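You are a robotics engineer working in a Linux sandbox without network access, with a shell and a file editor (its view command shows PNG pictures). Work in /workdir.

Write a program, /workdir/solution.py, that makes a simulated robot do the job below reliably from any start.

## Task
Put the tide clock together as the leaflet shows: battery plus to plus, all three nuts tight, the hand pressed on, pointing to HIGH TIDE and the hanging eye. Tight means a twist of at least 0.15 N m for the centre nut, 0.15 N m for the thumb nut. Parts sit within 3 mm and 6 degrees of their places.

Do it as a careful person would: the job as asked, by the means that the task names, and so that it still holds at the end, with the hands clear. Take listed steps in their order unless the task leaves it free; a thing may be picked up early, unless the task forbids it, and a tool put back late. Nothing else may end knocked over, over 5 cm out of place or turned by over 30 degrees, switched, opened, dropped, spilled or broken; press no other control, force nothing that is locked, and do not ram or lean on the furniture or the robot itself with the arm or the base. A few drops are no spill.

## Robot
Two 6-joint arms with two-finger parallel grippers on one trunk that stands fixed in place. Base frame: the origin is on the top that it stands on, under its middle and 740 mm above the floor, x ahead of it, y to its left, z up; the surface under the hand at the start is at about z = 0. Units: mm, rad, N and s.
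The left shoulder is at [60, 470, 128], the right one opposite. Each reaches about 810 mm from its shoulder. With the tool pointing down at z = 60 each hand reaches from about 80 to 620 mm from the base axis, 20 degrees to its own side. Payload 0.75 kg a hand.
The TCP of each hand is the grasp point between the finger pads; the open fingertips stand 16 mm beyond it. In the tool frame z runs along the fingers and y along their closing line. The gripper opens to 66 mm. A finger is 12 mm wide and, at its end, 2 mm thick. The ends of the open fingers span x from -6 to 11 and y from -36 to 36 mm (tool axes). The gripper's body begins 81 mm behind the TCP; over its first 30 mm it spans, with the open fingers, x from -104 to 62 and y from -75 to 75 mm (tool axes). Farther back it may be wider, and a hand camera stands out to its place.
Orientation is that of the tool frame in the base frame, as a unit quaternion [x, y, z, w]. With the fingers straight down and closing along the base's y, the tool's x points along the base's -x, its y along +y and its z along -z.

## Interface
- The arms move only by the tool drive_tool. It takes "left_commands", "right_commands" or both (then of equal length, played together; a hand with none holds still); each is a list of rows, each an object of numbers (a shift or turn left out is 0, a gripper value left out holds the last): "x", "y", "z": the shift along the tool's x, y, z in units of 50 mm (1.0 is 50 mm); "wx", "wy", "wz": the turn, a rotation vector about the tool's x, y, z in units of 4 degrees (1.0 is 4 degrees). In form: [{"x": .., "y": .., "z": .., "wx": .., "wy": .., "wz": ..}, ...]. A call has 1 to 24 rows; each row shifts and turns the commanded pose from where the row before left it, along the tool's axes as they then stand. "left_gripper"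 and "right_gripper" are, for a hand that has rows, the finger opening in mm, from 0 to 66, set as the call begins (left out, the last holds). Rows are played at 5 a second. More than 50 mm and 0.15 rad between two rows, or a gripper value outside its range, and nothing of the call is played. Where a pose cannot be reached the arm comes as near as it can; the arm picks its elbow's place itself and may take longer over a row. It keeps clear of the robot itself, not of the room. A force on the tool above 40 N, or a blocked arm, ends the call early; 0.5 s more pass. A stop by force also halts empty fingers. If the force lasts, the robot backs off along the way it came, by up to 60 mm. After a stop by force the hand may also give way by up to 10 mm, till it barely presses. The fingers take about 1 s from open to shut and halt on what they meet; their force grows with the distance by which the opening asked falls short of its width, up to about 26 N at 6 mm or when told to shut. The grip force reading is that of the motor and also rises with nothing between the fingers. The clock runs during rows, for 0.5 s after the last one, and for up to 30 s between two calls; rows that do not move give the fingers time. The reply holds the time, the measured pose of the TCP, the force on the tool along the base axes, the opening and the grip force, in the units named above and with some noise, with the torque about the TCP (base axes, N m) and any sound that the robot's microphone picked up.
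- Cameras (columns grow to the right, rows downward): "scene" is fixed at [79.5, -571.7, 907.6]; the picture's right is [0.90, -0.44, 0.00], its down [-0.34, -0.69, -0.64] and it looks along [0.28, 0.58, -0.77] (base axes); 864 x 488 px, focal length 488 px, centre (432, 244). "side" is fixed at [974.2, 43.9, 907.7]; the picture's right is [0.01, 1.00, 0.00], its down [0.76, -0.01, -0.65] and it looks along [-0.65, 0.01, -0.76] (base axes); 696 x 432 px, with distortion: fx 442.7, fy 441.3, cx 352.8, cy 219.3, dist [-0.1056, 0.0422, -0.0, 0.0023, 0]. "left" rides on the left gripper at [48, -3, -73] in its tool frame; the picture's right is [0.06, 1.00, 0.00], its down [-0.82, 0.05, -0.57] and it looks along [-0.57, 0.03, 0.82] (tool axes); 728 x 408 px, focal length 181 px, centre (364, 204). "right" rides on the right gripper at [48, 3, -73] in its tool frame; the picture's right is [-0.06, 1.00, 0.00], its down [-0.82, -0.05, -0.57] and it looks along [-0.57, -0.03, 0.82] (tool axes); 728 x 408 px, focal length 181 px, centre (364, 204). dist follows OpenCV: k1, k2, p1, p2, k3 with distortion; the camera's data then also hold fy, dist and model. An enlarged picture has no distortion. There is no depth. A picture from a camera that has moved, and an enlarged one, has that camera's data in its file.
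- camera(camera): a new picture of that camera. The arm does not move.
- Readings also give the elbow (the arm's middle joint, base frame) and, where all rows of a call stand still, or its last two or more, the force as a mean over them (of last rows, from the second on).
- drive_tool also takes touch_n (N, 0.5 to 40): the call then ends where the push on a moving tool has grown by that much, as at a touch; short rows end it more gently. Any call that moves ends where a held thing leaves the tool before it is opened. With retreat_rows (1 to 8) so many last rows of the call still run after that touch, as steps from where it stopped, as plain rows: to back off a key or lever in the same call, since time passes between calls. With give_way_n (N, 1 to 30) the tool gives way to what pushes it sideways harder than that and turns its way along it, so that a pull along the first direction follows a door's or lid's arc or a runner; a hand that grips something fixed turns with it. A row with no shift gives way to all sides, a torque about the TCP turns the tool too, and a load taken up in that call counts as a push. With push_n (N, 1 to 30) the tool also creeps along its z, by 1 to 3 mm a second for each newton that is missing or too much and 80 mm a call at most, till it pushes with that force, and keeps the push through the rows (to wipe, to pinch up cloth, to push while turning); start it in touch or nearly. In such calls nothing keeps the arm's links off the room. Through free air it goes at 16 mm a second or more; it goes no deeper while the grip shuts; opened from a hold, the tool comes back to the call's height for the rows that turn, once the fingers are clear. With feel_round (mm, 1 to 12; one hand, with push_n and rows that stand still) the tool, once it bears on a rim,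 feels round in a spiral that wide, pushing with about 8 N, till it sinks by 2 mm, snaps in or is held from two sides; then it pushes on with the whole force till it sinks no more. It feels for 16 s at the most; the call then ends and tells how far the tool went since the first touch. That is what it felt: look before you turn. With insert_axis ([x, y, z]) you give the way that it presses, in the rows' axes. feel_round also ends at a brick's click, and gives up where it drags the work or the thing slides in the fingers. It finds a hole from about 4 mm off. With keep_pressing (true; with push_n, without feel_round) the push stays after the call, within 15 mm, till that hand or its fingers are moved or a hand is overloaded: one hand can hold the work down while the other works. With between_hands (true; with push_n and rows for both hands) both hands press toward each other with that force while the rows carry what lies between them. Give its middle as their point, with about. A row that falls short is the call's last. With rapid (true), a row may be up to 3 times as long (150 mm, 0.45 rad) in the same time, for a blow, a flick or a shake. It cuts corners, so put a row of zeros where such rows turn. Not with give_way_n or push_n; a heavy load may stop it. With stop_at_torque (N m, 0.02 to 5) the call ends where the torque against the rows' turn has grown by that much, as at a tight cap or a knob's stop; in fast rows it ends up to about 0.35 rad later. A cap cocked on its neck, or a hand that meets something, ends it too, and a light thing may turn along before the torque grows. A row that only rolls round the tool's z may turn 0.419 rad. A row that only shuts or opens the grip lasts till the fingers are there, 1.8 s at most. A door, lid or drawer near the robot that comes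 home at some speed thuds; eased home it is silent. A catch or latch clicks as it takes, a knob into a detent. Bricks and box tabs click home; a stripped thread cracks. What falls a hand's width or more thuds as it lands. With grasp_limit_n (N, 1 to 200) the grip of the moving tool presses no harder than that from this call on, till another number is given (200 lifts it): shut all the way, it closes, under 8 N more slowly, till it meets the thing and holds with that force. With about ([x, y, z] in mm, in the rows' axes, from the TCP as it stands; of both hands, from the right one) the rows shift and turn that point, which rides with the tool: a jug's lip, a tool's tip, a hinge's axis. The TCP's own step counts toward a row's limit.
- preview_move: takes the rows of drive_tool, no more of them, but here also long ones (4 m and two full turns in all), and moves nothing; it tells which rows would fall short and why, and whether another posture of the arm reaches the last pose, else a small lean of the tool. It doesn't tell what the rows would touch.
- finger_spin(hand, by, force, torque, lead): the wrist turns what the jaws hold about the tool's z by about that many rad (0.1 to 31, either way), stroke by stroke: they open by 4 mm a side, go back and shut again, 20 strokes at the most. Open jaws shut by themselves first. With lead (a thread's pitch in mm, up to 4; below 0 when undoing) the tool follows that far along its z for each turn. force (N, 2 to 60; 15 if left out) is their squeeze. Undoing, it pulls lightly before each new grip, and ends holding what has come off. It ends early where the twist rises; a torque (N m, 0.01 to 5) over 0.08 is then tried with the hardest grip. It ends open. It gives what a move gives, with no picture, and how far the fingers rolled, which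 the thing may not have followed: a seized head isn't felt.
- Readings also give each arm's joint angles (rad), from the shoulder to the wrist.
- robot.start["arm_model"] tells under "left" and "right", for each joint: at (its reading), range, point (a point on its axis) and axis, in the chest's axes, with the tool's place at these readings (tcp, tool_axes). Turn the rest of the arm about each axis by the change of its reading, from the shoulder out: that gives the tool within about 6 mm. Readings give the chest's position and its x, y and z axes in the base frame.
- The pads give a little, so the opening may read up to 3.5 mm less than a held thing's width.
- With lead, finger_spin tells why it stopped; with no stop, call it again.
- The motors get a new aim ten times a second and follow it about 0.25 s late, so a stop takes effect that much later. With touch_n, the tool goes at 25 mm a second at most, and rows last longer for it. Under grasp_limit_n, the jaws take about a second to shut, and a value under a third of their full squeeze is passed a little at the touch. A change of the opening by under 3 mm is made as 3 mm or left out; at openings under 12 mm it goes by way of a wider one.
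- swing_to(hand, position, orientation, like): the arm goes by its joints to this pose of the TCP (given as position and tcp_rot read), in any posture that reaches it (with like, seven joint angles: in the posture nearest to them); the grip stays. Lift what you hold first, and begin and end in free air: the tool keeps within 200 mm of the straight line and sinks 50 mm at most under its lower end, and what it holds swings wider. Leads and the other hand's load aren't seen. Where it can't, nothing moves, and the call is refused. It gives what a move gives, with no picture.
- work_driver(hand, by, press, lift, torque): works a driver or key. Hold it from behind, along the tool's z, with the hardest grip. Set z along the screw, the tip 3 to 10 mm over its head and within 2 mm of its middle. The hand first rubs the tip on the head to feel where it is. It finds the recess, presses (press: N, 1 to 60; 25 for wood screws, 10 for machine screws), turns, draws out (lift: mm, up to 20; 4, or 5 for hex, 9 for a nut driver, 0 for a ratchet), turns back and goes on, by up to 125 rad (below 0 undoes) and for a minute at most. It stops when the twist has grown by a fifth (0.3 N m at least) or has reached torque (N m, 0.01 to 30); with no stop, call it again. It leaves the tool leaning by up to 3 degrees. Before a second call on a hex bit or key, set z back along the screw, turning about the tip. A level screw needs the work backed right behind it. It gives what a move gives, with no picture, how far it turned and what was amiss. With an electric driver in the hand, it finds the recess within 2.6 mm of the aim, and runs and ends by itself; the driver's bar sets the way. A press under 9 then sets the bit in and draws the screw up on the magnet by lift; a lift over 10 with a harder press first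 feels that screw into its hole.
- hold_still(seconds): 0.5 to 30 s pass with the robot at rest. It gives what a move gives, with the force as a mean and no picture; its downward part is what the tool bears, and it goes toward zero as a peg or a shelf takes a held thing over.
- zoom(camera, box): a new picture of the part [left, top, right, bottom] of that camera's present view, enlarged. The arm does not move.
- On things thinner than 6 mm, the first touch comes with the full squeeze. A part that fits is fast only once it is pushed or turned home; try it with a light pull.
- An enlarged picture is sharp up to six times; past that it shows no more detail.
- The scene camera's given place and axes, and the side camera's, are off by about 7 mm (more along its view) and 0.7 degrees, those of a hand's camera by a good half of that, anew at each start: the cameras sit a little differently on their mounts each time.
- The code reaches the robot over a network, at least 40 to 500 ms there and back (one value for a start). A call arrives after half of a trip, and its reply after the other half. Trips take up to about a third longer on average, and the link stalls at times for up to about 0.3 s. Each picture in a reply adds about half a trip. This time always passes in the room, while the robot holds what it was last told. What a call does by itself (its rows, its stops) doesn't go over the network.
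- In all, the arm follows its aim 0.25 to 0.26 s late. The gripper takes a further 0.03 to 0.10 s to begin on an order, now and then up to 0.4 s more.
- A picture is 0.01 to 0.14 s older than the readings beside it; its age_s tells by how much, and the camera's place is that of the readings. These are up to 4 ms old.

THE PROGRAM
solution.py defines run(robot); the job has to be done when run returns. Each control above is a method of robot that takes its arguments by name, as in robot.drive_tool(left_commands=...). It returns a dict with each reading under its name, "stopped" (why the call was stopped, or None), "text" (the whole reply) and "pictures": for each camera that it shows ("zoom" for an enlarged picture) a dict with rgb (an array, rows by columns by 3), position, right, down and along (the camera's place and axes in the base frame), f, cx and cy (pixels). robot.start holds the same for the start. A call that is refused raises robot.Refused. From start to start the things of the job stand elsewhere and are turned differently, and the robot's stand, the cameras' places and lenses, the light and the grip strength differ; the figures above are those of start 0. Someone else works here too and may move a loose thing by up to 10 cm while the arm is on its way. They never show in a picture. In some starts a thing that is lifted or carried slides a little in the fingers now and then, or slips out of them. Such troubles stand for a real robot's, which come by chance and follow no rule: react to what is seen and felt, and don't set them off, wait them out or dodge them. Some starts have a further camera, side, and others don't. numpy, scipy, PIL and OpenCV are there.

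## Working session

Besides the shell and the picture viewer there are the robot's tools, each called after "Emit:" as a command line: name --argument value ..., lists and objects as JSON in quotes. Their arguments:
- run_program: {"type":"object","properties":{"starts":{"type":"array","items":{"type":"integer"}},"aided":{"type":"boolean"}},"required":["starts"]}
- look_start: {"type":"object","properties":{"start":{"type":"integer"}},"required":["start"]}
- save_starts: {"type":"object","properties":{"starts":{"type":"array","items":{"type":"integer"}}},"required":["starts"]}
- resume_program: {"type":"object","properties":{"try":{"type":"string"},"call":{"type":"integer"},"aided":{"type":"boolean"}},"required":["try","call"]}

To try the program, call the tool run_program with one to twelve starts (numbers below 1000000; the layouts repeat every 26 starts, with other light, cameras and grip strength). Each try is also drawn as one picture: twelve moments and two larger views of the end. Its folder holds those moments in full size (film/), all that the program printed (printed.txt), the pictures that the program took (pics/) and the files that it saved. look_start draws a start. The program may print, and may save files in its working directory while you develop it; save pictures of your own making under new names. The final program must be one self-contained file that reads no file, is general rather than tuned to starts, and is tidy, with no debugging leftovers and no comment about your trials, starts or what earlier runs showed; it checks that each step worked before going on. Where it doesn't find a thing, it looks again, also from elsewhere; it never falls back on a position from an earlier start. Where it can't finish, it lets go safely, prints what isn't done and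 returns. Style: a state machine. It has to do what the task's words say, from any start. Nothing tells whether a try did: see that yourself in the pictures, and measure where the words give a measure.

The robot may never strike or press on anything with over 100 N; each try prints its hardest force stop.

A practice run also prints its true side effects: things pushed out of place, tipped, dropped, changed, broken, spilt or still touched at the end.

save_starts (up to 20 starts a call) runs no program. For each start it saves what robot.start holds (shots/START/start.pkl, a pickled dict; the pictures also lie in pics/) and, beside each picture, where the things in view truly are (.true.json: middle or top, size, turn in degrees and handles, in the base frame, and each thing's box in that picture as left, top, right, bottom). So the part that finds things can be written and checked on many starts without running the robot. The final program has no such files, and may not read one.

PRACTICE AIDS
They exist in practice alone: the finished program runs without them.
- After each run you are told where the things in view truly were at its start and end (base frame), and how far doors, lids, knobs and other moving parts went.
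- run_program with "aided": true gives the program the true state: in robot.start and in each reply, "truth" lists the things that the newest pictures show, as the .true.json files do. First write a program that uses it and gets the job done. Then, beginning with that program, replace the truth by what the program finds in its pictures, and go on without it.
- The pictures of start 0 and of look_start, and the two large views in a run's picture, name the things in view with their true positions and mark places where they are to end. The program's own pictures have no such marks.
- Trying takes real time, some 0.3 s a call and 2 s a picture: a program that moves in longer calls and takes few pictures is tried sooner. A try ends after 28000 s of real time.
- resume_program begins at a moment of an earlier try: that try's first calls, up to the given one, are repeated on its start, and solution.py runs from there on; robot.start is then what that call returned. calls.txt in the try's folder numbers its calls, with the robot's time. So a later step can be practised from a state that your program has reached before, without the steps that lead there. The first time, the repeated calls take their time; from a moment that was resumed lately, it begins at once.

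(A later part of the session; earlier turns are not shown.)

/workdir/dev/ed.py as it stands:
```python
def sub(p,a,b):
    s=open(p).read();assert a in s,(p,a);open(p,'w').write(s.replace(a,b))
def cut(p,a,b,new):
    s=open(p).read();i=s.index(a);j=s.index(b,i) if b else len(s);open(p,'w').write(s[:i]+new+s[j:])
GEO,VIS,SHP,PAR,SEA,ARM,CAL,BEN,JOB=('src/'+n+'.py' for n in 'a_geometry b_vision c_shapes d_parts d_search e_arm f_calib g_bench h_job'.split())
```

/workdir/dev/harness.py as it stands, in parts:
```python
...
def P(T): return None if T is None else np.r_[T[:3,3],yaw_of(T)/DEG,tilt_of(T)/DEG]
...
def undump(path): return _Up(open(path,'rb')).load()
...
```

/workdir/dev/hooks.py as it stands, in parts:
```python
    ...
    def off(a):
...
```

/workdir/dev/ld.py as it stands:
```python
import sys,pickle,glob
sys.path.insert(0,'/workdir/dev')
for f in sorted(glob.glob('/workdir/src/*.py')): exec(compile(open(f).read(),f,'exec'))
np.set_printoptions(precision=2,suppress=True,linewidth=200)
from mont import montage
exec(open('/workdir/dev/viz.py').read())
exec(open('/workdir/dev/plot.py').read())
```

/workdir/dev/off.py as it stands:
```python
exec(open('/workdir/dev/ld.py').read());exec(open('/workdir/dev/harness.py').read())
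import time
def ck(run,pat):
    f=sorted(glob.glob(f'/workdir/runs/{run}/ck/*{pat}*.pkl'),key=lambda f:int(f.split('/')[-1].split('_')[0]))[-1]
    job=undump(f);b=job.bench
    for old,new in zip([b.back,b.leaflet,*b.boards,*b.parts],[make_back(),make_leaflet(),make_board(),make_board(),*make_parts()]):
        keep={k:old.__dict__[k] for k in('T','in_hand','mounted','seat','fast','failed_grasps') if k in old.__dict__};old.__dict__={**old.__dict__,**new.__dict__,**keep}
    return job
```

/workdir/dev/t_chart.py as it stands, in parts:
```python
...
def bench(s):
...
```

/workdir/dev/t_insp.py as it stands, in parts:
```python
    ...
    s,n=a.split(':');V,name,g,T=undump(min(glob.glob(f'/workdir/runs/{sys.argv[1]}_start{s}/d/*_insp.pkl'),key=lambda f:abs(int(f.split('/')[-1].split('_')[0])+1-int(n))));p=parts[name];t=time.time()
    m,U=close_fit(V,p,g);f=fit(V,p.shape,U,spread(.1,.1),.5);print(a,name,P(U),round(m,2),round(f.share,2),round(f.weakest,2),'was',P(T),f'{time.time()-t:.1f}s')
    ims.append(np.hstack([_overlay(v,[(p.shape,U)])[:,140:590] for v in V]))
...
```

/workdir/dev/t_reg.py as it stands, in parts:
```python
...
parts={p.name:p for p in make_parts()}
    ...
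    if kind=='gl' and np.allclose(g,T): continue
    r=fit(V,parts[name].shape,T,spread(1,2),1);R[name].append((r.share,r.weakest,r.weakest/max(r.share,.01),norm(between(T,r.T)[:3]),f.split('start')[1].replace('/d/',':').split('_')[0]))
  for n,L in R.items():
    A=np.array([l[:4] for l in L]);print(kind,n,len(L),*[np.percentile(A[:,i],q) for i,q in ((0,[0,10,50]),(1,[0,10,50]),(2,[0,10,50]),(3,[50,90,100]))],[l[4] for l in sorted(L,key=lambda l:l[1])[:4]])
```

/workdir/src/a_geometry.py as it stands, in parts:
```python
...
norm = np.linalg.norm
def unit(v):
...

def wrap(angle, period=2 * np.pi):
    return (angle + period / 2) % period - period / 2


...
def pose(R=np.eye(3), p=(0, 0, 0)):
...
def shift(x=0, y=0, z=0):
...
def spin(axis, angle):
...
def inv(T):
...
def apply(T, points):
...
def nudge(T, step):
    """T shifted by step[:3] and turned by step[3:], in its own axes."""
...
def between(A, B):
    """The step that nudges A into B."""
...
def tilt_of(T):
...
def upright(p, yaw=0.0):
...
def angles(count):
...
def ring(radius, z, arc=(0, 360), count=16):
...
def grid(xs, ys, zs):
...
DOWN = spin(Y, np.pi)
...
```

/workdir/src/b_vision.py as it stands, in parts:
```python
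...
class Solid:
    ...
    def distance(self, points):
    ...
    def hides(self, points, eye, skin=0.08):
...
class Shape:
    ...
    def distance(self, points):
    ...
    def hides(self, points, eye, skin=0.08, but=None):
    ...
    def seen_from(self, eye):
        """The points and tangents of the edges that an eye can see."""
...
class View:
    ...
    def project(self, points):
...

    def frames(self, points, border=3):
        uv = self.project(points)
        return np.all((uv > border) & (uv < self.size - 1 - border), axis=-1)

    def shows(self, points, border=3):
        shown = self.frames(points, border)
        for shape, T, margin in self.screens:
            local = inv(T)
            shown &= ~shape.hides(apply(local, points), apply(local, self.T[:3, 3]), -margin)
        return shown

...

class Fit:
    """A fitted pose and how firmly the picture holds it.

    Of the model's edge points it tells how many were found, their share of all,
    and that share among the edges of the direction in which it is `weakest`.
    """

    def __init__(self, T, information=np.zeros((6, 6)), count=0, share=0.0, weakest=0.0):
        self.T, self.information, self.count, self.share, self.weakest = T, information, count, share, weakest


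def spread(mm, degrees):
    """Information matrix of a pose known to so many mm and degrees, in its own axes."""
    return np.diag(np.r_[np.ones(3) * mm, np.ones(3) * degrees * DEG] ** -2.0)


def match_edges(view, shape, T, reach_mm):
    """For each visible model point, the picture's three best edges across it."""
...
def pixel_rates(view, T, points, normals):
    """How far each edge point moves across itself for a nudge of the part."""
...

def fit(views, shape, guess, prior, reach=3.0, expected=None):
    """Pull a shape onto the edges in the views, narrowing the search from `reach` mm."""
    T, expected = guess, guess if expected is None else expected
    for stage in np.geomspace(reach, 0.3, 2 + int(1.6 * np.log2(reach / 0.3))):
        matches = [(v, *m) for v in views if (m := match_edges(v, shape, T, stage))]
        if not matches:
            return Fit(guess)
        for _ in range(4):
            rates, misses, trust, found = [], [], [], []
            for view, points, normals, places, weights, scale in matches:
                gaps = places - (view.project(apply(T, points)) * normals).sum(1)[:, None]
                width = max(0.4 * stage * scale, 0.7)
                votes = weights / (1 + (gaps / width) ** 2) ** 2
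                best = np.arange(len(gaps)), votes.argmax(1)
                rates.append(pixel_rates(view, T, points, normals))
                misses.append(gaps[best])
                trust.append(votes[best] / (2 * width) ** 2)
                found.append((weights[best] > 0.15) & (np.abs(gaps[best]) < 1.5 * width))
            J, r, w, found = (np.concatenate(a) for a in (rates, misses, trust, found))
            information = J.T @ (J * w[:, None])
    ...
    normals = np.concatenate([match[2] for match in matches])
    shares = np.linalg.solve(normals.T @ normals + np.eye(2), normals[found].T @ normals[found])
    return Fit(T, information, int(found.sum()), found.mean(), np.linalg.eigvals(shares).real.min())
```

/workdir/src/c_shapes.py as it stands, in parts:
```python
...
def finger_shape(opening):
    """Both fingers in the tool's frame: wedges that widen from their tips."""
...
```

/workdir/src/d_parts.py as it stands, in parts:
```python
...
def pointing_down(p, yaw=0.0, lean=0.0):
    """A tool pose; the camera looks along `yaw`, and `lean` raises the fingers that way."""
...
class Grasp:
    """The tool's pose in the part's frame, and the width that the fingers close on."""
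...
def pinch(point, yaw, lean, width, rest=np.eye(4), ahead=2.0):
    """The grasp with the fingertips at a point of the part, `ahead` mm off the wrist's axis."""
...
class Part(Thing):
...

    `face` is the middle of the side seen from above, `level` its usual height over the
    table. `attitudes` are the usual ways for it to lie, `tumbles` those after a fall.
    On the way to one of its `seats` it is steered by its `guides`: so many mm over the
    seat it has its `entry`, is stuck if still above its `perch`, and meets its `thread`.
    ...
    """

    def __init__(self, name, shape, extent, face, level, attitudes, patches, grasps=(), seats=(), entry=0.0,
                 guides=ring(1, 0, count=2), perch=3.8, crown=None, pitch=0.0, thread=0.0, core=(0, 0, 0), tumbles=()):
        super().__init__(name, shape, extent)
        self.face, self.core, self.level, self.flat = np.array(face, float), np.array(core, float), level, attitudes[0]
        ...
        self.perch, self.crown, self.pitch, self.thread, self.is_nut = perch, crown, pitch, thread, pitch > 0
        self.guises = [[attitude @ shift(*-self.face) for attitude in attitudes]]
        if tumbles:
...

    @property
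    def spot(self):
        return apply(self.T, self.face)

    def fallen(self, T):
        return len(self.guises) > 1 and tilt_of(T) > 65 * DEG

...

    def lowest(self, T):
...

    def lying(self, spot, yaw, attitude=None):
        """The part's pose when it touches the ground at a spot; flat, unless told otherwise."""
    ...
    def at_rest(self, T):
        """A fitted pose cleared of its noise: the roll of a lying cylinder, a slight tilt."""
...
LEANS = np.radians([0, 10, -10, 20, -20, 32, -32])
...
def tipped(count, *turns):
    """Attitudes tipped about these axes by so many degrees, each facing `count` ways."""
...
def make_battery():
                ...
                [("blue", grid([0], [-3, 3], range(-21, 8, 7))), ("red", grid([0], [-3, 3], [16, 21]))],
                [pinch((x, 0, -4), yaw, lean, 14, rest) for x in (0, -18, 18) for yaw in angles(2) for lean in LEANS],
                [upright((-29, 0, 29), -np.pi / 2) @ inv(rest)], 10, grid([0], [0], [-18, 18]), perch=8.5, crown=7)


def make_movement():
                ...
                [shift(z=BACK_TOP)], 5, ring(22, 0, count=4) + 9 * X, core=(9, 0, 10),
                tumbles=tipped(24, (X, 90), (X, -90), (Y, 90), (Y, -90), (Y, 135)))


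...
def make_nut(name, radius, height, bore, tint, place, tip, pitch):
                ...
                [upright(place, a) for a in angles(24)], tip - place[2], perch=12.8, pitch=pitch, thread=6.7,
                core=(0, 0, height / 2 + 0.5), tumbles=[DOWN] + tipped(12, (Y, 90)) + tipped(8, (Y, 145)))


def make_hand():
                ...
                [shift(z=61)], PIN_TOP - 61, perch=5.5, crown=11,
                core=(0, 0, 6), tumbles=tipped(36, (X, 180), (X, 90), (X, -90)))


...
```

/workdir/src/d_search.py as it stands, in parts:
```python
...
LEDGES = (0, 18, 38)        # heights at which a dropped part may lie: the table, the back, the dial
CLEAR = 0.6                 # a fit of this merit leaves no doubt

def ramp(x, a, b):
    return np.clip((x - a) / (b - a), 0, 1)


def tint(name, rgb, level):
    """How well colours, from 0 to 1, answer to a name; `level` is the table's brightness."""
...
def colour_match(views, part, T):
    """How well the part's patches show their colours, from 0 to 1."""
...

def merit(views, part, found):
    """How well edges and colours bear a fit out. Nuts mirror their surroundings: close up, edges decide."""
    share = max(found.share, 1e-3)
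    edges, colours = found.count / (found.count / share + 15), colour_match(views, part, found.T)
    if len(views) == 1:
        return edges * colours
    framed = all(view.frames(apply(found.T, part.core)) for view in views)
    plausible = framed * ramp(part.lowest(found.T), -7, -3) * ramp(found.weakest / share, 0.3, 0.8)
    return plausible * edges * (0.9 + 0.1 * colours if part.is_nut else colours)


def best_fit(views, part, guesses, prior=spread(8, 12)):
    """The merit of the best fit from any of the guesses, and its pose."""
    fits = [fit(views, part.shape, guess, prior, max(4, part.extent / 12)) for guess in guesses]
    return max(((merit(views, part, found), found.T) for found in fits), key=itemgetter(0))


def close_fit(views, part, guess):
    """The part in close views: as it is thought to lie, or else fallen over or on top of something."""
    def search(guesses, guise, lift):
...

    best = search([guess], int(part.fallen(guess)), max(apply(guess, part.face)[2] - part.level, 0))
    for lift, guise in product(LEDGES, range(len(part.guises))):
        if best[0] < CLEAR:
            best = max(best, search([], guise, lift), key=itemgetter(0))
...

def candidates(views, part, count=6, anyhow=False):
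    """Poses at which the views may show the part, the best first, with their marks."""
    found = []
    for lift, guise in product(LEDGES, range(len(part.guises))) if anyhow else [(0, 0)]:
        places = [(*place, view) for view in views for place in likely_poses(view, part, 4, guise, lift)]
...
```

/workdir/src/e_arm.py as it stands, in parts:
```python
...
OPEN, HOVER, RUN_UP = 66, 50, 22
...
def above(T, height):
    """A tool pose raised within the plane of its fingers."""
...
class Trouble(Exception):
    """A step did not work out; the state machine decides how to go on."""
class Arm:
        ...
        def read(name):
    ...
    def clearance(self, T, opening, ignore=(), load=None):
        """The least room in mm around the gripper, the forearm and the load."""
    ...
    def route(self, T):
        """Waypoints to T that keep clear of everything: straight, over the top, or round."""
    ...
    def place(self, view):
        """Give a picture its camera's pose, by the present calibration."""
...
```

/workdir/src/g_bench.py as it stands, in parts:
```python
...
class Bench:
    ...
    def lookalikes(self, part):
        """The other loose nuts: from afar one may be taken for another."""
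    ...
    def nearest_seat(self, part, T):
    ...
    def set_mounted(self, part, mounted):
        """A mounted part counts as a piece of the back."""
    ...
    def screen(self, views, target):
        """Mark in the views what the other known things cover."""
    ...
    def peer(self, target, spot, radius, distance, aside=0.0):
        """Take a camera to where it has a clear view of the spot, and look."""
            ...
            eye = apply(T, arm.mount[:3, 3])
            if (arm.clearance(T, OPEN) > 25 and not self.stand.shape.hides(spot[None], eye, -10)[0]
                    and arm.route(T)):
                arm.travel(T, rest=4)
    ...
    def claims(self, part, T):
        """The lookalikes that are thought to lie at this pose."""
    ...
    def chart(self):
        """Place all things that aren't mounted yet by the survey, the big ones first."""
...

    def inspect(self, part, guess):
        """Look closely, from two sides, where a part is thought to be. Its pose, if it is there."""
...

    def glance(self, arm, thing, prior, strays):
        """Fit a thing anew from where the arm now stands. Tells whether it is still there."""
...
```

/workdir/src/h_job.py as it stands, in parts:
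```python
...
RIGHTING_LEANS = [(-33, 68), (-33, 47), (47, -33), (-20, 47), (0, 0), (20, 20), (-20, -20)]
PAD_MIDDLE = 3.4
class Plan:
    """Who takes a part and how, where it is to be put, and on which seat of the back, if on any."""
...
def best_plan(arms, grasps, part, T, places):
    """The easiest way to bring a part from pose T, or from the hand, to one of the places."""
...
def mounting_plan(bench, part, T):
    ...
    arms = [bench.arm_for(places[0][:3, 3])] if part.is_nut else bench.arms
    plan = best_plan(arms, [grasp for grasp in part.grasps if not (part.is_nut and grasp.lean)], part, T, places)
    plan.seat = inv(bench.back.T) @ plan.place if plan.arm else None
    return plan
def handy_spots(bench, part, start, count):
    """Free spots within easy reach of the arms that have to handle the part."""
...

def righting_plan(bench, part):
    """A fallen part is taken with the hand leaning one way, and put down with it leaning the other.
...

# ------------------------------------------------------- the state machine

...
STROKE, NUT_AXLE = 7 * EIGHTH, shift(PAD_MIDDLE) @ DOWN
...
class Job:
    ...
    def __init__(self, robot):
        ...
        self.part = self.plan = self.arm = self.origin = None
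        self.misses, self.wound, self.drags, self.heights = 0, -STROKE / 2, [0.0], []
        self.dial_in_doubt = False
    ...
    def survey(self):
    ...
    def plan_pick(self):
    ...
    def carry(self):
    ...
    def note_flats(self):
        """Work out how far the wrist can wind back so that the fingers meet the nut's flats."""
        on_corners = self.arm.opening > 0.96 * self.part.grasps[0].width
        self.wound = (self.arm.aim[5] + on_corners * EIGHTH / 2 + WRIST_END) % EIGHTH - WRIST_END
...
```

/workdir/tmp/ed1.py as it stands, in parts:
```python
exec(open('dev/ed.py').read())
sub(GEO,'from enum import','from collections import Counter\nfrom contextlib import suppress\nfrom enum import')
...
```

View /workdir/tmp/m.png

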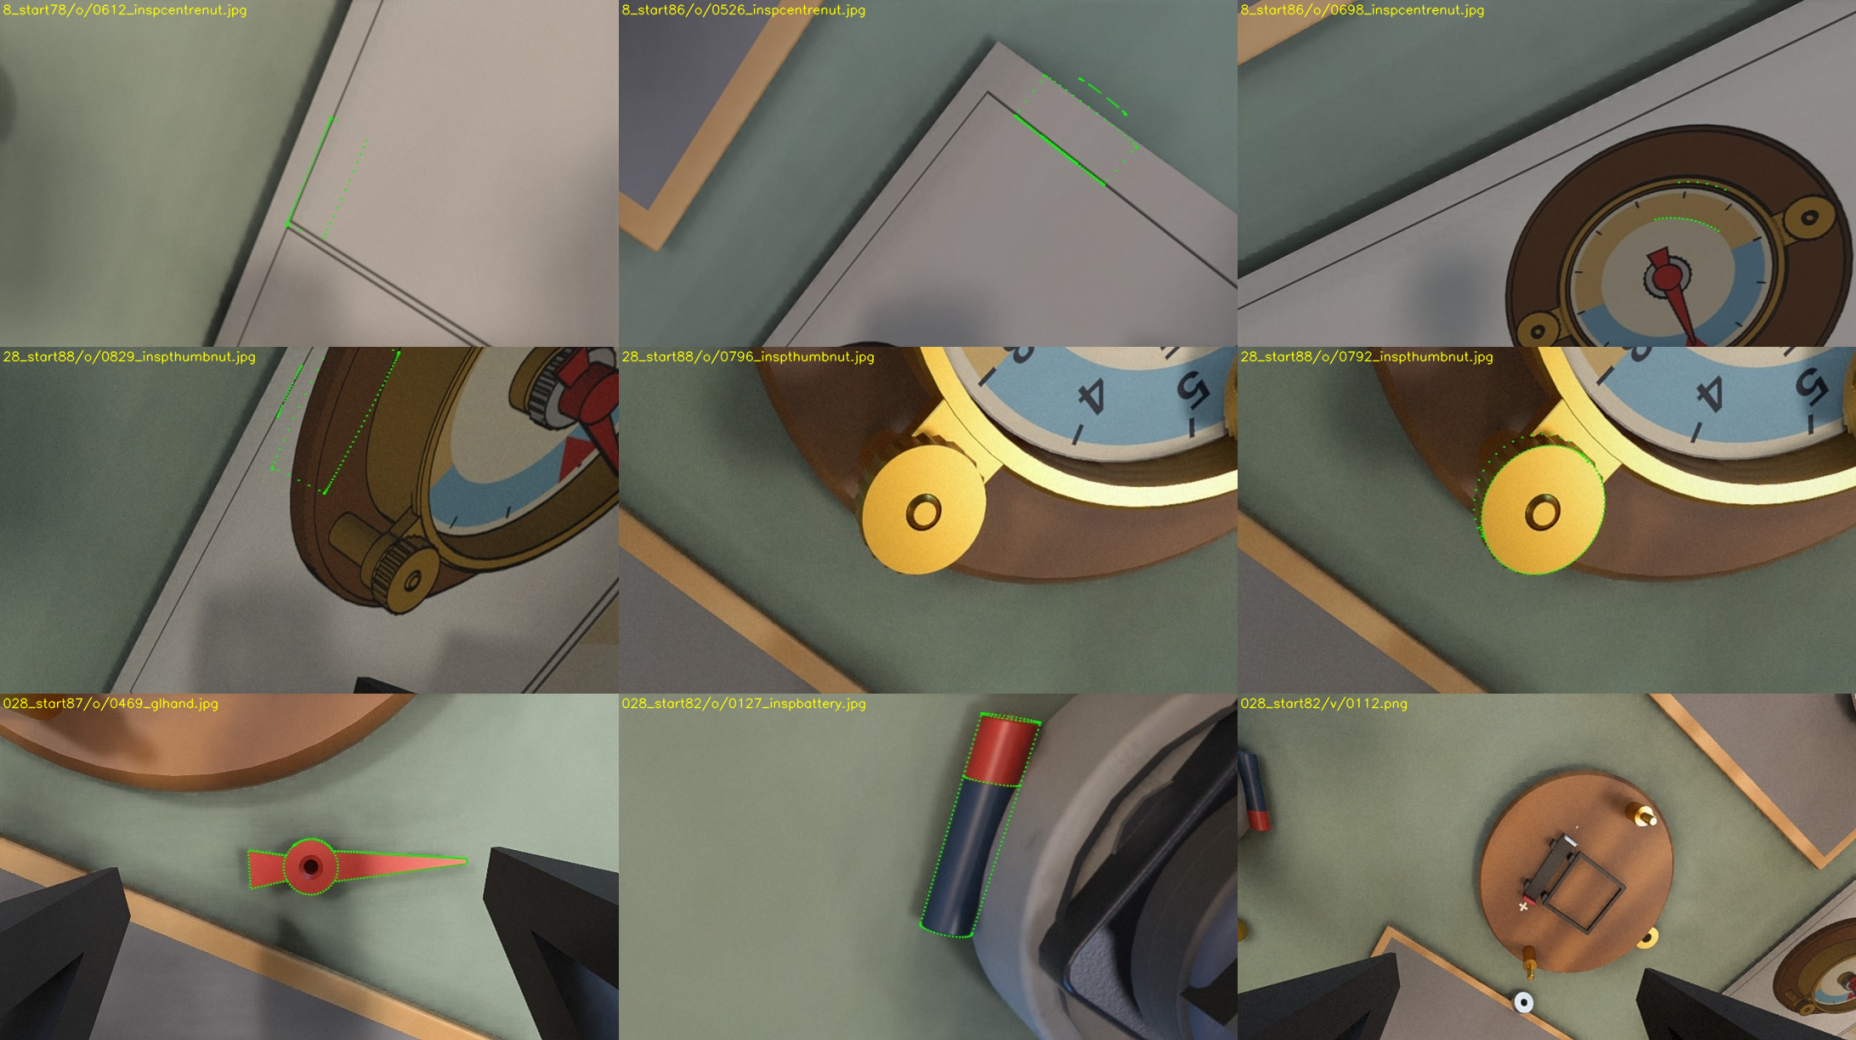

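```bash
cd /workdir; cp -r src tmp/src_028; python3 - <<'E'
exec(open('dev/ed.py').read())
# ---- search
sub(VIS,'''    def frames(self, points, border=3):
        uv = self.project(points)
        return np.all((uv > border) & (uv < self.size - 1 - border), axis=-1)

    def shows(self, points, border=3):
        shown = self.frames(points, border)
''','''    def shows(self, points, border=3):
        uv = self.project(points)
        shown = np.all((uv > border) & (uv < self.size - 1 - border), axis=1)
''')
cut(SEA,"def merit","def best_fit",'''def merit(views, part, found):
    """How well edges and colours bear a fit out. Nuts mirror their surroundings: close up, edges decide."""
    if not found.count:
        return 0.0
    tested, colours = found.count / found.share, colour_match(views, part, found.T)
    edges = found.count / (tested + 15) * (ramp(found.weakest / found.share, 0.3, 0.8) if part.grasps else 1)
    if len(views) == 1:
        return edges * colours
    facing = sum(len(part.shape.seen_from(apply(inv(found.T), view.T[:3, 3]))[0]) for view in views)
    plausible = ramp(tested / facing, 0.2, 0.5) * ramp(part.lowest(found.T), -7, -3)
    return plausible * edges * (0.9 + 0.1 * colours if part.is_nut else colours)


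''')
sub(SEA,'''def close_fit(views, part, guess):
    """The part in close views: as it is thought to lie, or else fallen over or on top of something."""''','''def close_fit(views, part, guess, lifts=(0,)):
    """The part in close views: as it is thought to lie, or else anyhow at one of these heights."""''')
sub(SEA,"    for lift, guise in product(LEDGES, range(len(part.guises))):\n        if best","    for lift, guise in product(lifts, range(len(part.guises))):\n        if best")
sub(SEA,'''def candidates(views, part, count=6, anyhow=False):
    """Poses at which the views may show the part, the best first, with their marks."""
    found = []
    for lift, guise in product(LEDGES, range(len(part.guises))) if anyhow else [(0, 0)]:''','''def candidates(views, part, count=6, lifts=()):
    """Poses at which the views may show the part, the best first, with their marks.

    Given heights to look at, it is also looked for as it may lie after a fall.
    """
    found = []
    for lift, guise in product(lifts, range(len(part.guises))) if lifts else [(0, 0)]:''')
# ---- bench
sub(BEN,'''            if (arm.clearance(T, OPEN) > 25 and not self.stand.shape.hides(spot[None], eye, -10)[0]
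                    and arm.route(T)):''','''            blocked = self.stand.shape.hides(spot[None] + 60 * unit(eye - spot), eye, -10)[0]
            if not blocked and arm.clearance(T, OPEN) > 25 and arm.route(T):''')
cut(BEN,"    def inspect(","    def glance(",'''    def near_back(self, T):
        return norm((T - self.back.T)[:2, 3]) < 130

    def possible(self, part, T):
        """No part hovers beside the back, and none lies in the leaflet, which shows pictures of them."""
        hovers = part.lowest(T) > part.level + 8 and not self.near_back(T)
        return not hovers and self.leaflet.shape.distance(apply(inv(self.leaflet.T) @ T, [part.core]))[0] > 6

    def inspect(self, part, guess):
        """Look closely, from two sides, where a part is thought to be. Its pose, if it is there."""
        spot = apply(guess, part.face)
        aside = 0.28 + 0.008 * max(arm.held.extent if arm.held else 0 for arm in self.arms)
        views = [self.peer(part, spot, part.extent + 14, 150 + part.extent, way * aside) for way in (-1, 1)]
        mark, T = close_fit(views, part, guess, LEDGES if part.seats and self.near_back(guess) else (0,))
        each = min(fit([view], part.shape, T, spread(0.5, 1), 1).share for view in views)
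        needed = 0.4 + 0.12 * ramp(norm(apply(T, part.face) - spot), 2, 4)
        if min(mark, each + 0.05) < needed or not self.possible(part, T):
            return None
        rivals = [nut for nut in self.parts if part.is_nut and nut.is_nut and not nut.mounted and nut.name != part.name]
        if rivals and mark < CLEAR + 0.1 and close_fit(views, rivals[0], T)[0] > mark:
            return None
        return part.at_rest(T)

    def leads(self, part):
        """Where to look for a part: where it was, on its seat, around there, on the back, all over the table."""
        def sighted(views, lifts, count):
            found = candidates(views, part, 4 + len(views), lifts)
            return [T for mark, T in found if mark > 0.2 and self.possible(part, T)][:count]

        def on_back():
            yield from sighted([self.peer(part, self.back.spot, self.back.extent, 230)], LEDGES, 3)

        if part.T is not None:
            yield part.T
            close_by = part.seats and self.near_back(part.T)
            if close_by:
                yield self.back.T @ self.nearest_seat(part, part.T) @ shift(z=part.thread)
            for aside in (-0.1, 0.1):
                yield from sighted([self.peer(part, part.spot, 120 + part.extent, 330, aside)], (0,), 2)
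                if close_by and aside < 0:
                    yield from on_back()
        yield from (nut.T for nut in self.lookalikes(part))
        self.survey()
        self.chart()
        yield from sighted(self.screen(self.views, part), (0,), 4)
        if part.seats:
            yield from on_back()

    def locate(self, part):
        for guess in self.leads(part):
            T = self.inspect(part, guess)
            if T is not None:
                for nut in self.claims(part, T):
                    nut.T = part.T
                part.T = T
                return
        raise Trouble(f"the {part.name} isn't to be seen")

''')
# ---- parts
sub(PAR,'''    table. `attitudes` are the usual ways for it to lie, `tumbles` those after a fall.
''','''    table. `attitudes` are the usual ways for it to lie, `tumbles` those after a fall; then
    it is turned back by one of its `holds`: a point, the axis to pinch along, and the width.
''')
sub(PAR,'''crown=None, pitch=0.0, thread=0.0, core=(0, 0, 0), tumbles=()):''','''crown=None, pitch=0.0, thread=0.0,
                 core=(0, 0, 0), tumbles=(), holds=()):''')
sub(PAR,"        self.guises = [[attitude @ shift(*-self.face) for attitude in attitudes]]","        self.holds, self.guises = holds, [[attitude @ shift(*-self.face) for attitude in attitudes]]")
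sub(PAR,'''for x in (0, -18, 18) for yaw in angles(2) for lean in LEANS],''','''for x in (0, -18, 18) for yaw in angles(2) for lean in LEANS]
                + [pinch((0, 0, -4), yaw + np.pi / 2, lean, 51, rest) for yaw in angles(2) for lean in 1.3 * LEANS[1:]],''')
sub(PAR,"(Y, -90), (Y, 135)))","(Y, -90), (Y, 135)),\n                holds=[((9, 0, 10), axis, 44) for axis in (X, Y)])")
sub(PAR,"tipped(8, (Y, 145)))","tipped(8, (Y, 145)),\n                holds=[((0, 0, height / 2 + 0.5), axis, 2 * radius) for axis in ring(1, 0, (0, 180), 4)])")
sub(PAR,"(X, 90), (X, -90)))","(X, 90), (X, -90)),\n                holds=[((0, 0, 9.5), X, 14), ((12, 0, 1), X, 56)])")
# ---- righting
cut(JOB,"def righting_plan","# ------------------------------------------------------- the state",'''def headway(tool, ground):
    """How much a tool has to be raised for its fingertips to clear the ground."""
    return max(ground + 1.5 - apply(tool, grid([-6, 9], [0], [16]))[:, 2].min(), 0)


def righting_plan(bench, part):
    """A fallen part is taken with the hand leaning one way, and put down with it leaning the other.

    Where there is no room for that, it is first brought into the open as it lies.
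    """
    T = part.T @ spin(Z, np.arctan2(part.T[2, 1], part.T[2, 0]) * part.is_nut)
    spots, best = list(handy_spots(bench, part, part.spot, 3)), Plan(np.inf)
    for (before, after), (point, axis, width), way in product(np.radians(RIGHTING_LEANS), part.holds, (1, -1)):
        x, y, slope = way * T[:3, :3] @ axis
        tool = pointing_down(apply(T, point), np.arctan2(x, -y), before) @ shift(-PAD_MIDDLE, 0, -14)
        grasp = Grasp(inv(part.T) @ above(tool, headway(tool, max(part.lowest(T), 0))), width)
        turned = pose(pointing_down(0 * Z, 0, after) @ inv(grasp.T))
        grasp.cost = 10 * tilt_of(turned) + abs(slope) * width / 2
        fits = finger_shape(width + 2).distance(apply(inv(grasp.T), part.shape.points)).min() > 0
        if fits and abs(slope) < 0.3 and grasp.cost < best.cost and tilt_of(turned) < tilt_of(T) + 0.1:
            lift = headway(part.lying(0 * Z, 0, turned) @ grasp.T, 0)
            places = [part.lying(spot + lift * Z, yaw, turned) for spot in spots for yaw in angles(8)]
            best = min(best, best_plan(bench.arms, [grasp], part, part.T, places), key=lambda plan: plan.cost)
    return best


''')
sub(JOB,"-STROKE / 2, [0.0], []","-STROKE / 2, [0.04], []")
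sub('dev/t_reg.py',"norm(between(T,r.T)[:3]),","r.count/max(r.share,.01)/sum(len(parts[name].shape.seen_from(apply(inv(T),v.T[:3,3]))[0]) for v in V),")
sub('dev/t_reg.py',"(3,[50,90,100])","(3,[0,10,50])")
E
python3 dev/t_reg.py 027 insp
cat > tmp/r.py <<'E'
exec(open('/workdir/dev/off.py').read())
def show(job,T,n=4):
  b=job.bench;p=job.part;p.T=T;p.failed_grasps=[];b.back.shape.carry([(p.shape,p.seat) for p in b.parts if p.mounted]);print(p.name,P(T))
  for i in range(n):
    t=time.time()
    try: job.plan_pick()
    except Trouble as e: print(e);break
    pl=job.plan;a,c=p.T@pl.grasp.T,pl.place@pl.grasp.T
    print('  ',round(pl.cost,1),pl.arm.side,pl.grasp.width,pl.opening,'tool',P(a),'->',P(c),'part',P(pl.place),'tip',apply(pl.grasp.T,(3.4,0,16)),round(time.time()-t,1));p.T=pl.place
    if pl.seat is not None: break
job=ck('028_start87','467_PLAN_PICK');show(job,job.part.T)
show(job,upright((200,250,15),.5)@spin(Y,.16)@spin(X,np.pi/2))
job=ck('028_start82','127_PLAN_PICK');show(job,job.part.T)
job=ck('028_start88','792_CHECK');job.bench.set_mounted(job.part,True);job.part=job.bench.parts[7];c=job.bench.back.T[:3,3]*[1,1,0]
show(job,upright(c+(37,-12,44)));show(job,upright(c+(37,-12,55))@DOWN)
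job=ck('027_start60','PLAN_PICK_movement');
for f in sorted(glob.glob('runs/027_start60/ck/*PLAN_PICK_mov*')): T=undump(f).part.T;show(job,T,1)
E
python3 tmp/r.py
```

```text
insp battery 20 [0.61 0.65 0.8 ] [0.54 0.57 0.73] [0.81 0.83 0.93] [0.62 0.66 0.85] ['57:76', '60:78', '55:78', '59:78']
insp movement 24 [0.58 0.59 0.73] [0.45 0.5  0.68] [0.77 0.84 0.94] [0.81 0.86 1.  ] ['59:145', '64:153', '56:151', '57:150']
insp dial 49 [0.75 0.93 0.95] [0.64 0.91 0.94] [0.86 0.98 0.99] [0.57 0.68 0.69] ['60:415', '58:314', '60:370', '55:290']
insp centre nut 45 [0.56 0.67 0.83] [0.43 0.55 0.8 ] [0.76 0.84 0.96] [0.73 0.75 0.81] ['60:437', '57:220', '53:225', '64:347']
insp hand 21 [0.75 0.77 0.82] [0.72 0.74 0.8 ] [0.91 0.94 0.97] [0.83 0.88 1.  ] ['60:473', '56:372', '53:422', '60:505']
insp rim 20 [0.8  0.87 0.93] [0.71 0.85 0.92] [0.89 0.97 0.99] [0.64 0.64 0.82] ['62:524', '53:464', '57:420', '56:377']
insp thumb nut 84 [0.53 0.61 0.79] [0.47 0.53 0.73] [0.74 0.83 0.93] [0.72 0.72 1.  ] ['59:628', '53:535', '59:697', '59:672']
hand [364.09 -46.3   11.84 172.25 179.37]
   22.1 right 56 66 tool [378.4  -48.11  22.96 -63.6  160.  ] -> [143.72 -10.68  21.95 135.   133.  ] part [ 147.19    2.84   10.25 -134.1   112.81] tip [11.98 -0.69  2.88] 0.7
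   19.9 left 56 66 tool [140.55  -7.46  23.91 -30.96 180.  ] -> [ 70.   175.86  23.91 -80.3  180.  ] part [  82.    178.34   10.25 -179.65  112.81] tip [11.99 -1.84  1.78] 0.8
   10.7 left 56 66 tool [ 70.   189.74  19.8   90.   147.  ] -> [137.6  144.    18.99   0.   133.  ] part [145.02 132.     6.11  90.24  32.81] tip [11.99 -1.97  0.65] 0.8
   4.1 left 14 23 tool [155.57 132.84  22.48 123.2  145.87] -> [294.22  33.81  80.81 177.74 170.  ] part [293.41  33.84  61.34  -2.26   0.  ] tip [ 1.38 -0.    3.13] 1.9
hand [200.   250.    15.    19.48  90.  ]
   4.7 left 14 30 tool [209.58 232.47  26.19 -61.35 147.  ] -> [121.87 180.    22.83 180.   133.  ] part [114.31 180.     1.21 -99.17  10.  ] tip [ 0.06 -0.37  8.41] 0.7
   1.6 left 14 30 tool [110.79 178.03  19.38  99.17 170.  ] -> [295.41  33.77  79.84   0.   180.  ] part [293.41  33.84  61.34  -2.26   0.  ] tip [-1.4  0.   2.5] 0.0
battery [ 51.28  19.06   7.37 -66.54  90.  ]
   4.9 left 51 66 tool [ 59.36  22.57  19.07  23.46 154.  ] -> [278.15 101.28  41.1    0.17 154.  ] part [269.34 101.25  29.4  -89.83  90.  ] tip [ 1.19 -1.26 -0.  ] 12.9
thumb nut [373.27  93.12  44.     0.     0.  ]
   3.2 left 22.94 38.94 tool [373.27  86.7   63.9  -90.   160.  ] -> [130.   173.59  19.9  -90.   160.  ] part [130. 180.   0.   0.   0.] tip [0.   2.26 6.03] 9.7
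   0.1 left 22.94 38.94 tool [130.26 179.03  19.5    0.   180.  ] -> [342.55 173.12  76.08   0.   180.  ] part [341.91 173.89  56.58  25.32   0.  ] tip [-0.62  2.32  3.5 ] 0.1
thumb nut [373.27  93.12  55.     0.   180.  ]
   19.8 right 22.94 38.94 tool [373.27  82.64  60.19 -90.   147.  ] -> [182.62 120.62  24.77  45.   133.  ] part [184.95 122.95  13.55 -45.   100.  ] tip [0.   1.09 6.38] 0.9
   17.7 left 22.94 38.94 tool [187.42 125.42  26.34  45.   180.  ] -> [ 98.   186.69  26.34   0.   180.  ] part [ 98.   183.2   13.55  -0.   100.  ] tip [0.   1.97 7.35] 0.8
   7.9 left 22.94 38.94 tool [ 98.   200.57  22.23  90.   147.  ] -> [186.95 124.95  20.16  45.   133.  ] part [190.86 128.86   1.55 -45.    20.  ] tip [0.   1.84 6.22] 0.7
   1.0 left 22.94 38.94 tool [ 194.91  132.91   20.21 -135.    160.  ] -> [342.55 173.12  76.08   0.   180.  ] part [341.91 173.89  56.58  40.32   0.  ] tip [0.  2.4 3.5] 0.2
movement [328.48 484.44   6.76 -90.06   0.  ]
   0.3 left 44 60 tool [328.46 473.44  32.26   0.   180.  ] -> [313.14  81.86  43.81   0.   180.  ] part [302.17  81.02  18.31   4.41   0.  ] tip [7.6 0.  9.5] 0.0
movement [314.7  485.46   7.46 -83.14   0.  ]
   0.3 left 44 60 tool [316.01 474.54  32.96   0.   180.  ] -> [313.14  81.86  43.81   0.   180.  ] part [302.17  81.02  18.31   4.41   0.  ] tip [7.6 0.  9.5] 0.0
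movement [352.65 242.72  40.53 -93.56 145.88]
   15.3 left 44 60 tool [352.25 236.59  39.2  -94.08 160.  ] -> [ 96.76 163.98  35.57  -0.   133.  ] part [ 93.13 163.94  30.44   0.2   78.88] tip [10.62 -0.01 11.17] 0.8
movement [134.62 163.17  35.19  -0.94 134.89]
   10.9 left 44 60 tool [143.27 163.02  33.79 178.95 133.  ] -> [484.25 580.01  33.64   0.   147.  ] part [ 487.13  580.02   25.36 -179.95   54.89] tip [11.   -0.    9.93] 0.7
movement [ 497.16  580.43   -2.71 -179.83    0.  ]
   0.3 left 44 60 tool [490.16 580.41  22.79   0.   180.  ] -> [309.15  81.55  43.81   0.   180.  ] part [302.17  81.02  18.31   4.41   0.  ] tip [10.4 -0.   9.5] 0.0
```

```bash
cd /workdir; python3 - <<'E'
exec(open('dev/ed.py').read())
sub(JOB,'''    plan = best_plan(arms, [grasp for grasp in part.grasps if not (part.is_nut and grasp.lean)], part, T, places)
''','''    grasps = [grasp for grasp in part.grasps if grasp.width == part.width and not (part.is_nut and grasp.lean)]
    plan = best_plan(arms, grasps, part, T, places)
''')
sub(JOB,"self.part.grasps[0].width","self.part.width")
sub(PAR,'''    def fallen(self, T):''','''    @property
    def width(self):
        """Where it is held for mounting."""
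        return self.grasps[0].width

    def fallen(self, T):''')
E
cat > tmp/r.py <<'E'
exec(open('/workdir/dev/off.py').read())
for s,ns in(('78',[596,612]),('79',[627,657]),('86',[526,611,698]),('89',[403,488]),('88',[829,856])):
    job=ck('028_start'+s,'LOCATE_BACK');b=job.bench
    for n in ns:
        V,name,g,T=undump(min(glob.glob(f'/workdir/runs/028_start{s}/d/*_insp.pkl'),key=lambda f:abs(int(f.split('/')[-1].split('_')[0])+1-int(n))));t=time.time()
        m,U=close_fit(V,job.part,g);print(s,n,round(m,2),b.possible(job.part,g),b.possible(job.part,U),P(U),round(time.time()-t))
E
cat > tmp/r2.py <<'E'
exec(open('/workdir/dev/off.py').read())
job=ck('028_start88','561_LOCATE_thumb');b=job.bench;b.back.shape.carry([(p.shape,p.seat) for p in b.parts if p.mounted])
for f in sorted(glob.glob('runs/028_start88/d/*_insp.pkl'),key=lambda f:int(f.split('/')[-1].split('_')[0])):
    n=int(f.split('/')[-1].split('_')[0])
    if 555<n<565:
        V,name,g,T=undump(f)
        if name=='back':
            for v in b.screen(V,job.part): t=time.time();print(v.n,[(round(m,2),P(T)) for m,T in candidates([v],job.part,5,LEDGES)[:4]],time.time()-t)
for n in(568,584):
    pass
E
ls runs/028_start88/ck | grep '^5[56]'; python3 tmp/r.py & python3 tmp/r2.py > tmp/a.txt 2>&1; wait; cat tmp/a.txt
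```

```text
551_ALIGN_thumbnut.pkl
554_RECOVER_thumbnut.pkl
555_LOCATE_BACK_thumbnut.pkl
560_CHOOSE_thumbnut.pkl
560_LOCATE_thumbnut.pkl
78 596 0.72 True True [486.48 136.56  24.86   7.75  71.66] 4
78 612 0.74 True False [ 514.91  121.27   11.43 -170.27  106.87] 4
79 627 0.77 False False [ 470.32  109.01   11.31 -175.18  106.72] 2
79 657 0.52 False False [460.95 -49.17   7.32   4.27  72.81] 8
86 526 0.76 False False [515.33 313.94  63.23 -89.69  91.68] 2
86 611 0.1 True True [500.02 181.31  10.22  42.98  42.09] 7
86 698 0.5 True False [507.91   0.03  12.5    2.02  69.59] 9
89 403 0.42 False False [489.95 201.17  44.94 177.03 105.11] 9
89 488 0.75 True False [487.96  -4.43  13.39 169.67 113.96] 3
88 829 0.29 False True [494.65 189.6   12.85   2.49  38.86] 9
88 856 0.77 True True [ 464.54  306.98   20.31 -175.99  107.38] 3
Traceback (most recent call last):
  File "/workdir/tmp/r2.py", line 2, in <module>
    job=ck('028_start88','561_LOCATE_thumb');b=job.bench;b.back.shape.carry([(p.shape,p.seat) for p in b.parts if p.mounted])
  File "<string>", line 4, in ck
IndexError: list index out of range
```

```bash
cd /workdir; python3 - <<'E'
exec(open('dev/ed.py').read())
cut(VIS,"class Fit:","def spread",'''class Fit:
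    """A fitted pose and how firmly the picture holds it.

    Of the model's edge points it tells how many were found, their share of all,
    and their `balance`, which is low if only those of one direction were found.
    """

    def __init__(self, T, information=np.zeros((6, 6)), count=0, share=0.0, balance=0.0):
        self.T, self.information, self.count, self.share, self.balance = T, information, count, share, balance


''')
cut(VIS,"    shares = np.linalg.solve(normals.T",None,'''    scatter = normals[found].T @ normals[found] / max(found.sum(), 1)
    evenness = np.linalg.eigvals(np.linalg.solve(normals.T @ normals + np.eye(2), scatter)).real.min() * len(found)
    balance = ramp(evenness, 0.3, 0.8) * ramp(np.linalg.eigvalsh(scatter)[0], 0.05, 0.13)
    return Fit(T, information, int(found.sum()), found.mean(), balance)
''')
sub(SEA,'''def ramp(x, a, b):
    return np.clip((x - a) / (b - a), 0, 1)


''','')
sub(GEO,"def wrap(",'''def ramp(x, a, b):
    return np.clip((x - a) / (b - a), 0, 1)


def wrap(''')
sub(SEA,"(ramp(found.weakest / found.share, 0.3, 0.8) if part.grasps else 1)","(found.balance if part.grasps else 1)")
sub('dev/t_reg.py',"r.weakest,r.weakest/max(r.share,.01)","r.balance,r.balance")
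sub('dev/t_insp.py',"f.weakest","f.balance")
E
sed -i 's/561_LOCATE_thumb/560_LOCATE_thumb/' tmp/r2.py
(python3 tmp/r.py; python3 dev/t_insp.py 027 62:725 62:731 62:745 62:782 62:786 62:804) & (python3 tmp/r2.py; python3 dev/t_reg.py 027 insp) > tmp/a.txt 2>&1; wait; cat tmp/a.txt
```

```text
78 596 0.72 True True [486.48 136.56  24.86   7.75  71.66] 4
78 612 0.74 True False [ 514.91  121.27   11.43 -170.27  106.87] 4
79 627 0.77 False False [ 470.32  109.01   11.31 -175.18  106.72] 2
79 657 0.52 False False [460.95 -49.17   7.32   4.27  72.81] 9
86 526 0.76 False False [515.33 313.94  63.23 -89.69  91.68] 2
86 611 0.1 True True [500.02 181.31  10.22  42.98  42.09] 7
86 698 0.5 True False [507.91   0.03  12.5    2.02  69.59] 9
89 403 0.4 False False [478.23 206.13  46.99  -2.18  74.91] 9
89 488 0.77 True False [488.02  -0.77  13.6  175.53 113.82] 4
88 829 0.29 False True [494.65 189.6   12.85   2.49  38.86] 9
88 856 0.77 True True [ 464.54  306.98   20.31 -175.99  107.38] 3
62:725 thumb nut [156.05  84.72  12.04 102.67  90.12] 0.51 0.72 0.6 was None 9.5s
62:731 thumb nut [155.48  84.4    8.9  100.06  89.8 ] 0.41 0.53 0.77 was None 9.6s
62:745 thumb nut [156.31  84.71  11.05  90.13  89.81] 0.64 0.67 1.0 was None 9.5s
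62:782 thumb nut [156.12  84.61  11.44  87.85  90.09] 0.6 0.72 0.85 was None 9.8s
62:786 thumb nut [156.13  84.67  10.77  83.29  89.96] 0.61 0.64 1.0 was None 10.3s
62:804 thumb nut [156.3   84.77  11.69  96.01  90.11] 0.66 0.75 0.91 was [156.29  84.76  11.63 104.31  90.06] 10.1s
558 [(np.float64(0.48), array([425.86, 104.16,   1.66,   0.11,   7.47])), (np.float64(0.41), array([421.84, 111.3 ,  46.42, 134.6 ,  40.97])), (np.float64(0.31), array([315.9 , 121.06,  46.06, 179.19,  50.41])), (np.float64(0.31), array([399.81, 137.58,  22.54, 134.36,  26.16]))] 3.4820170402526855
560 [(np.float64(0.33), array([280.78, 157.91,  25.41, -45.32,  44.58])), (np.float64(0.31), array([330.06, 165.86,  26.34, 136.42,  47.37])), (np.float64(0.31), array([300.31, 167.68,  22.71, -89.34,  26.07])), (np.float64(0.3), array([310.22,  92.1 ,  45.36, -90.86,  44.12]))] 3.4474802017211914
insp battery 20 [0.61 0.65 0.8 ] [1. 1. 1.] [1. 1. 1.] [0.62 0.66 0.85] ['53:116', '53:78', '55:111', '55:78']
insp movement 24 [0.58 0.59 0.73] [0.93 1.   1.  ] [0.93 1.   1.  ] [0.81 0.86 1.  ] ['64:153', '59:145', '53:120', '53:156']
insp dial 49 [0.75 0.93 0.95] [1. 1. 1.] [1. 1. 1.] [0.57 0.68 0.69] ['53:160', '53:195', '53:295', '53:345']
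insp centre nut 45 [0.56 0.67 0.83] [0.92 1.   1.  ] [0.92 1.   1.  ] [0.73 0.75 0.81] ['60:437', '53:201', '53:225', '53:299']
insp hand 21 [0.75 0.77 0.82] [1. 1. 1.] [1. 1. 1.] [0.83 0.88 1.  ] ['53:385', '53:422', '55:371', '55:406']
insp rim 20 [0.8  0.87 0.93] [1. 1. 1.] [1. 1. 1.] [0.64 0.64 0.82] ['53:427', '53:464', '55:411', '55:455']
insp thumb nut 84 [0.53 0.61 0.79] [0.88 1.   1.  ] [0.88 1.   1.  ] [0.72 0.72 1.  ] ['62:802', '59:697', '59:605', '53:469']
```

```bash
cd /workdir; python3 - <<'E'
exec(open('dev/ed.py').read())
cut(VIS,"def fit(views",None,'''def balance(normals, found):
    """How evenly the edges found in one picture cover all directions, from 0 to 1."""
    scatter = normals[found].T @ normals[found] / max(found.sum(), 1)
    expected = (normals.T @ normals + np.eye(2)) / len(normals)
    evenness = np.linalg.eigvals(np.linalg.solve(expected, scatter)).real.min()
    return ramp(evenness, 0.3, 0.8) * ramp(np.linalg.eigvalsh(scatter)[0], 0.05, 0.12)


def fit(views, shape, guess, prior, reach=3.0, expected=None):
    """Pull a shape onto the edges in the views, narrowing the search from `reach` mm."""
    T, expected = guess, guess if expected is None else expected
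    for stage in np.geomspace(reach, 0.3, 2 + int(1.6 * np.log2(reach / 0.3))):
        matches = [(v, *m) for v in views if (m := match_edges(v, shape, T, stage))]
        if not matches:
            return Fit(guess)
        for _ in range(4):
            rates, misses, trust, hits = [], [], [], []
            for view, points, normals, places, weights, scale in matches:
                gaps = places - (view.project(apply(T, points)) * normals).sum(1)[:, None]
                width = max(0.4 * stage * scale, 0.7)
                votes = weights / (1 + (gaps / width) ** 2) ** 2
                best = np.arange(len(gaps)), votes.argmax(1)
                rates.append(pixel_rates(view, T, points, normals))
                misses.append(gaps[best])
                trust.append(votes[best] / (2 * width) ** 2)
                hits.append((weights[best] > 0.15) & (np.abs(gaps[best]) < 1.5 * width))
            J, r, w, found = (np.concatenate(a) for a in (rates, misses, trust, hits))
            information = J.T @ (J * w[:, None])
            T = nudge(T, np.linalg.solve(information + prior, J.T @ (w * r) + prior @ between(T, expected)))
    return Fit(T, information, int(found.sum()), found.mean(),
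               max(balance(match[2], hit) for match, hit in zip(matches, hits)))
''')
E
python3 tmp/r.py &  python3 dev/t_insp.py 027 62:725 62:731 62:745 62:782 62:786 62:804 > tmp/a.txt 2>&1;  python3 dev/t_insp.py 026 36:927 33:654 33:671 >> tmp/a.txt; wait; cat tmp/a.txt; python3 dev/mont.py tmp/m.png 2 1.25 runs/028_start88/v/05{58,60,68}.png runs/028_start88/v/0788.png
```

```text
78 596 0.23 True False [503.19 112.38   2.95   1.72  20.96] 6
78 612 0.27 True False [509.12 112.99  13.18 -22.43 121.26] 8
79 627 0.22 False False [457.85 100.21  12.6   -3.8   81.38] 7
79 657 0.3 False False [463.98 -29.14   5.75 -48.13  41.48] 8
86 526 0.43 False False [497.14 298.82  57.31 103.2   86.91] 9
86 611 0.13 True True [500.27 181.07   9.29  39.91  41.99] 8
86 698 0.11 True False [508.71  -6.53  10.53  72.27  99.68] 8
89 403 0.18 False False [485.12 189.11  36.2  152.34  90.07] 8
89 488 0.17 True False [ 488.27   35.54    9.55 -174.94  100.23] 8
88 829 0.55 False False [502.11 209.08  10.77   4.11  79.44] 10
88 856 0.38 True True [443.83 359.29   7.24  -0.64  42.99] 11
62:725 thumb nut [156.06  84.73  12.08  86.95  90.16] 0.58 0.7 0.84 was None 8.8s
62:731 thumb nut [155.5   84.41   9.    95.08  89.84] 0.45 0.53 0.77 was None 8.6s
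62:745 thumb nut [156.3   84.72  11.06  94.06  89.75] 0.56 0.65 0.78 was None 8.8s
62:782 thumb nut [156.11  84.62  11.47 102.93  90.06] 0.64 0.74 0.8 was None 9.3s
62:786 thumb nut [155.03  99.81  10.17 -87.39  85.71] 0.39 0.37 1.0 was None 10.4s
62:804 thumb nut [156.29  84.76  11.67  99.36  90.12] 0.65 0.74 0.95 was [156.29  84.76  11.63 104.31  90.06] 11.1s
36:927 thumb nut [ 425.86  101.88   -2.13 -134.25    9.76] 0.35 0.37 1.0 was [ 431.14   98.73   -7.41 -174.83   25.14] 9.6s
33:654 thumb nut [383.68  82.41  13.67  44.71 158.17] 0.29 0.3 1.0 was None 9.4s
33:671 thumb nut [ 381.42   80.14   22.34 -104.92  173.09] 0.34 0.32 1.0 was [388.4   82.83 -10.87   1.64   0.  ] 10.3s
```

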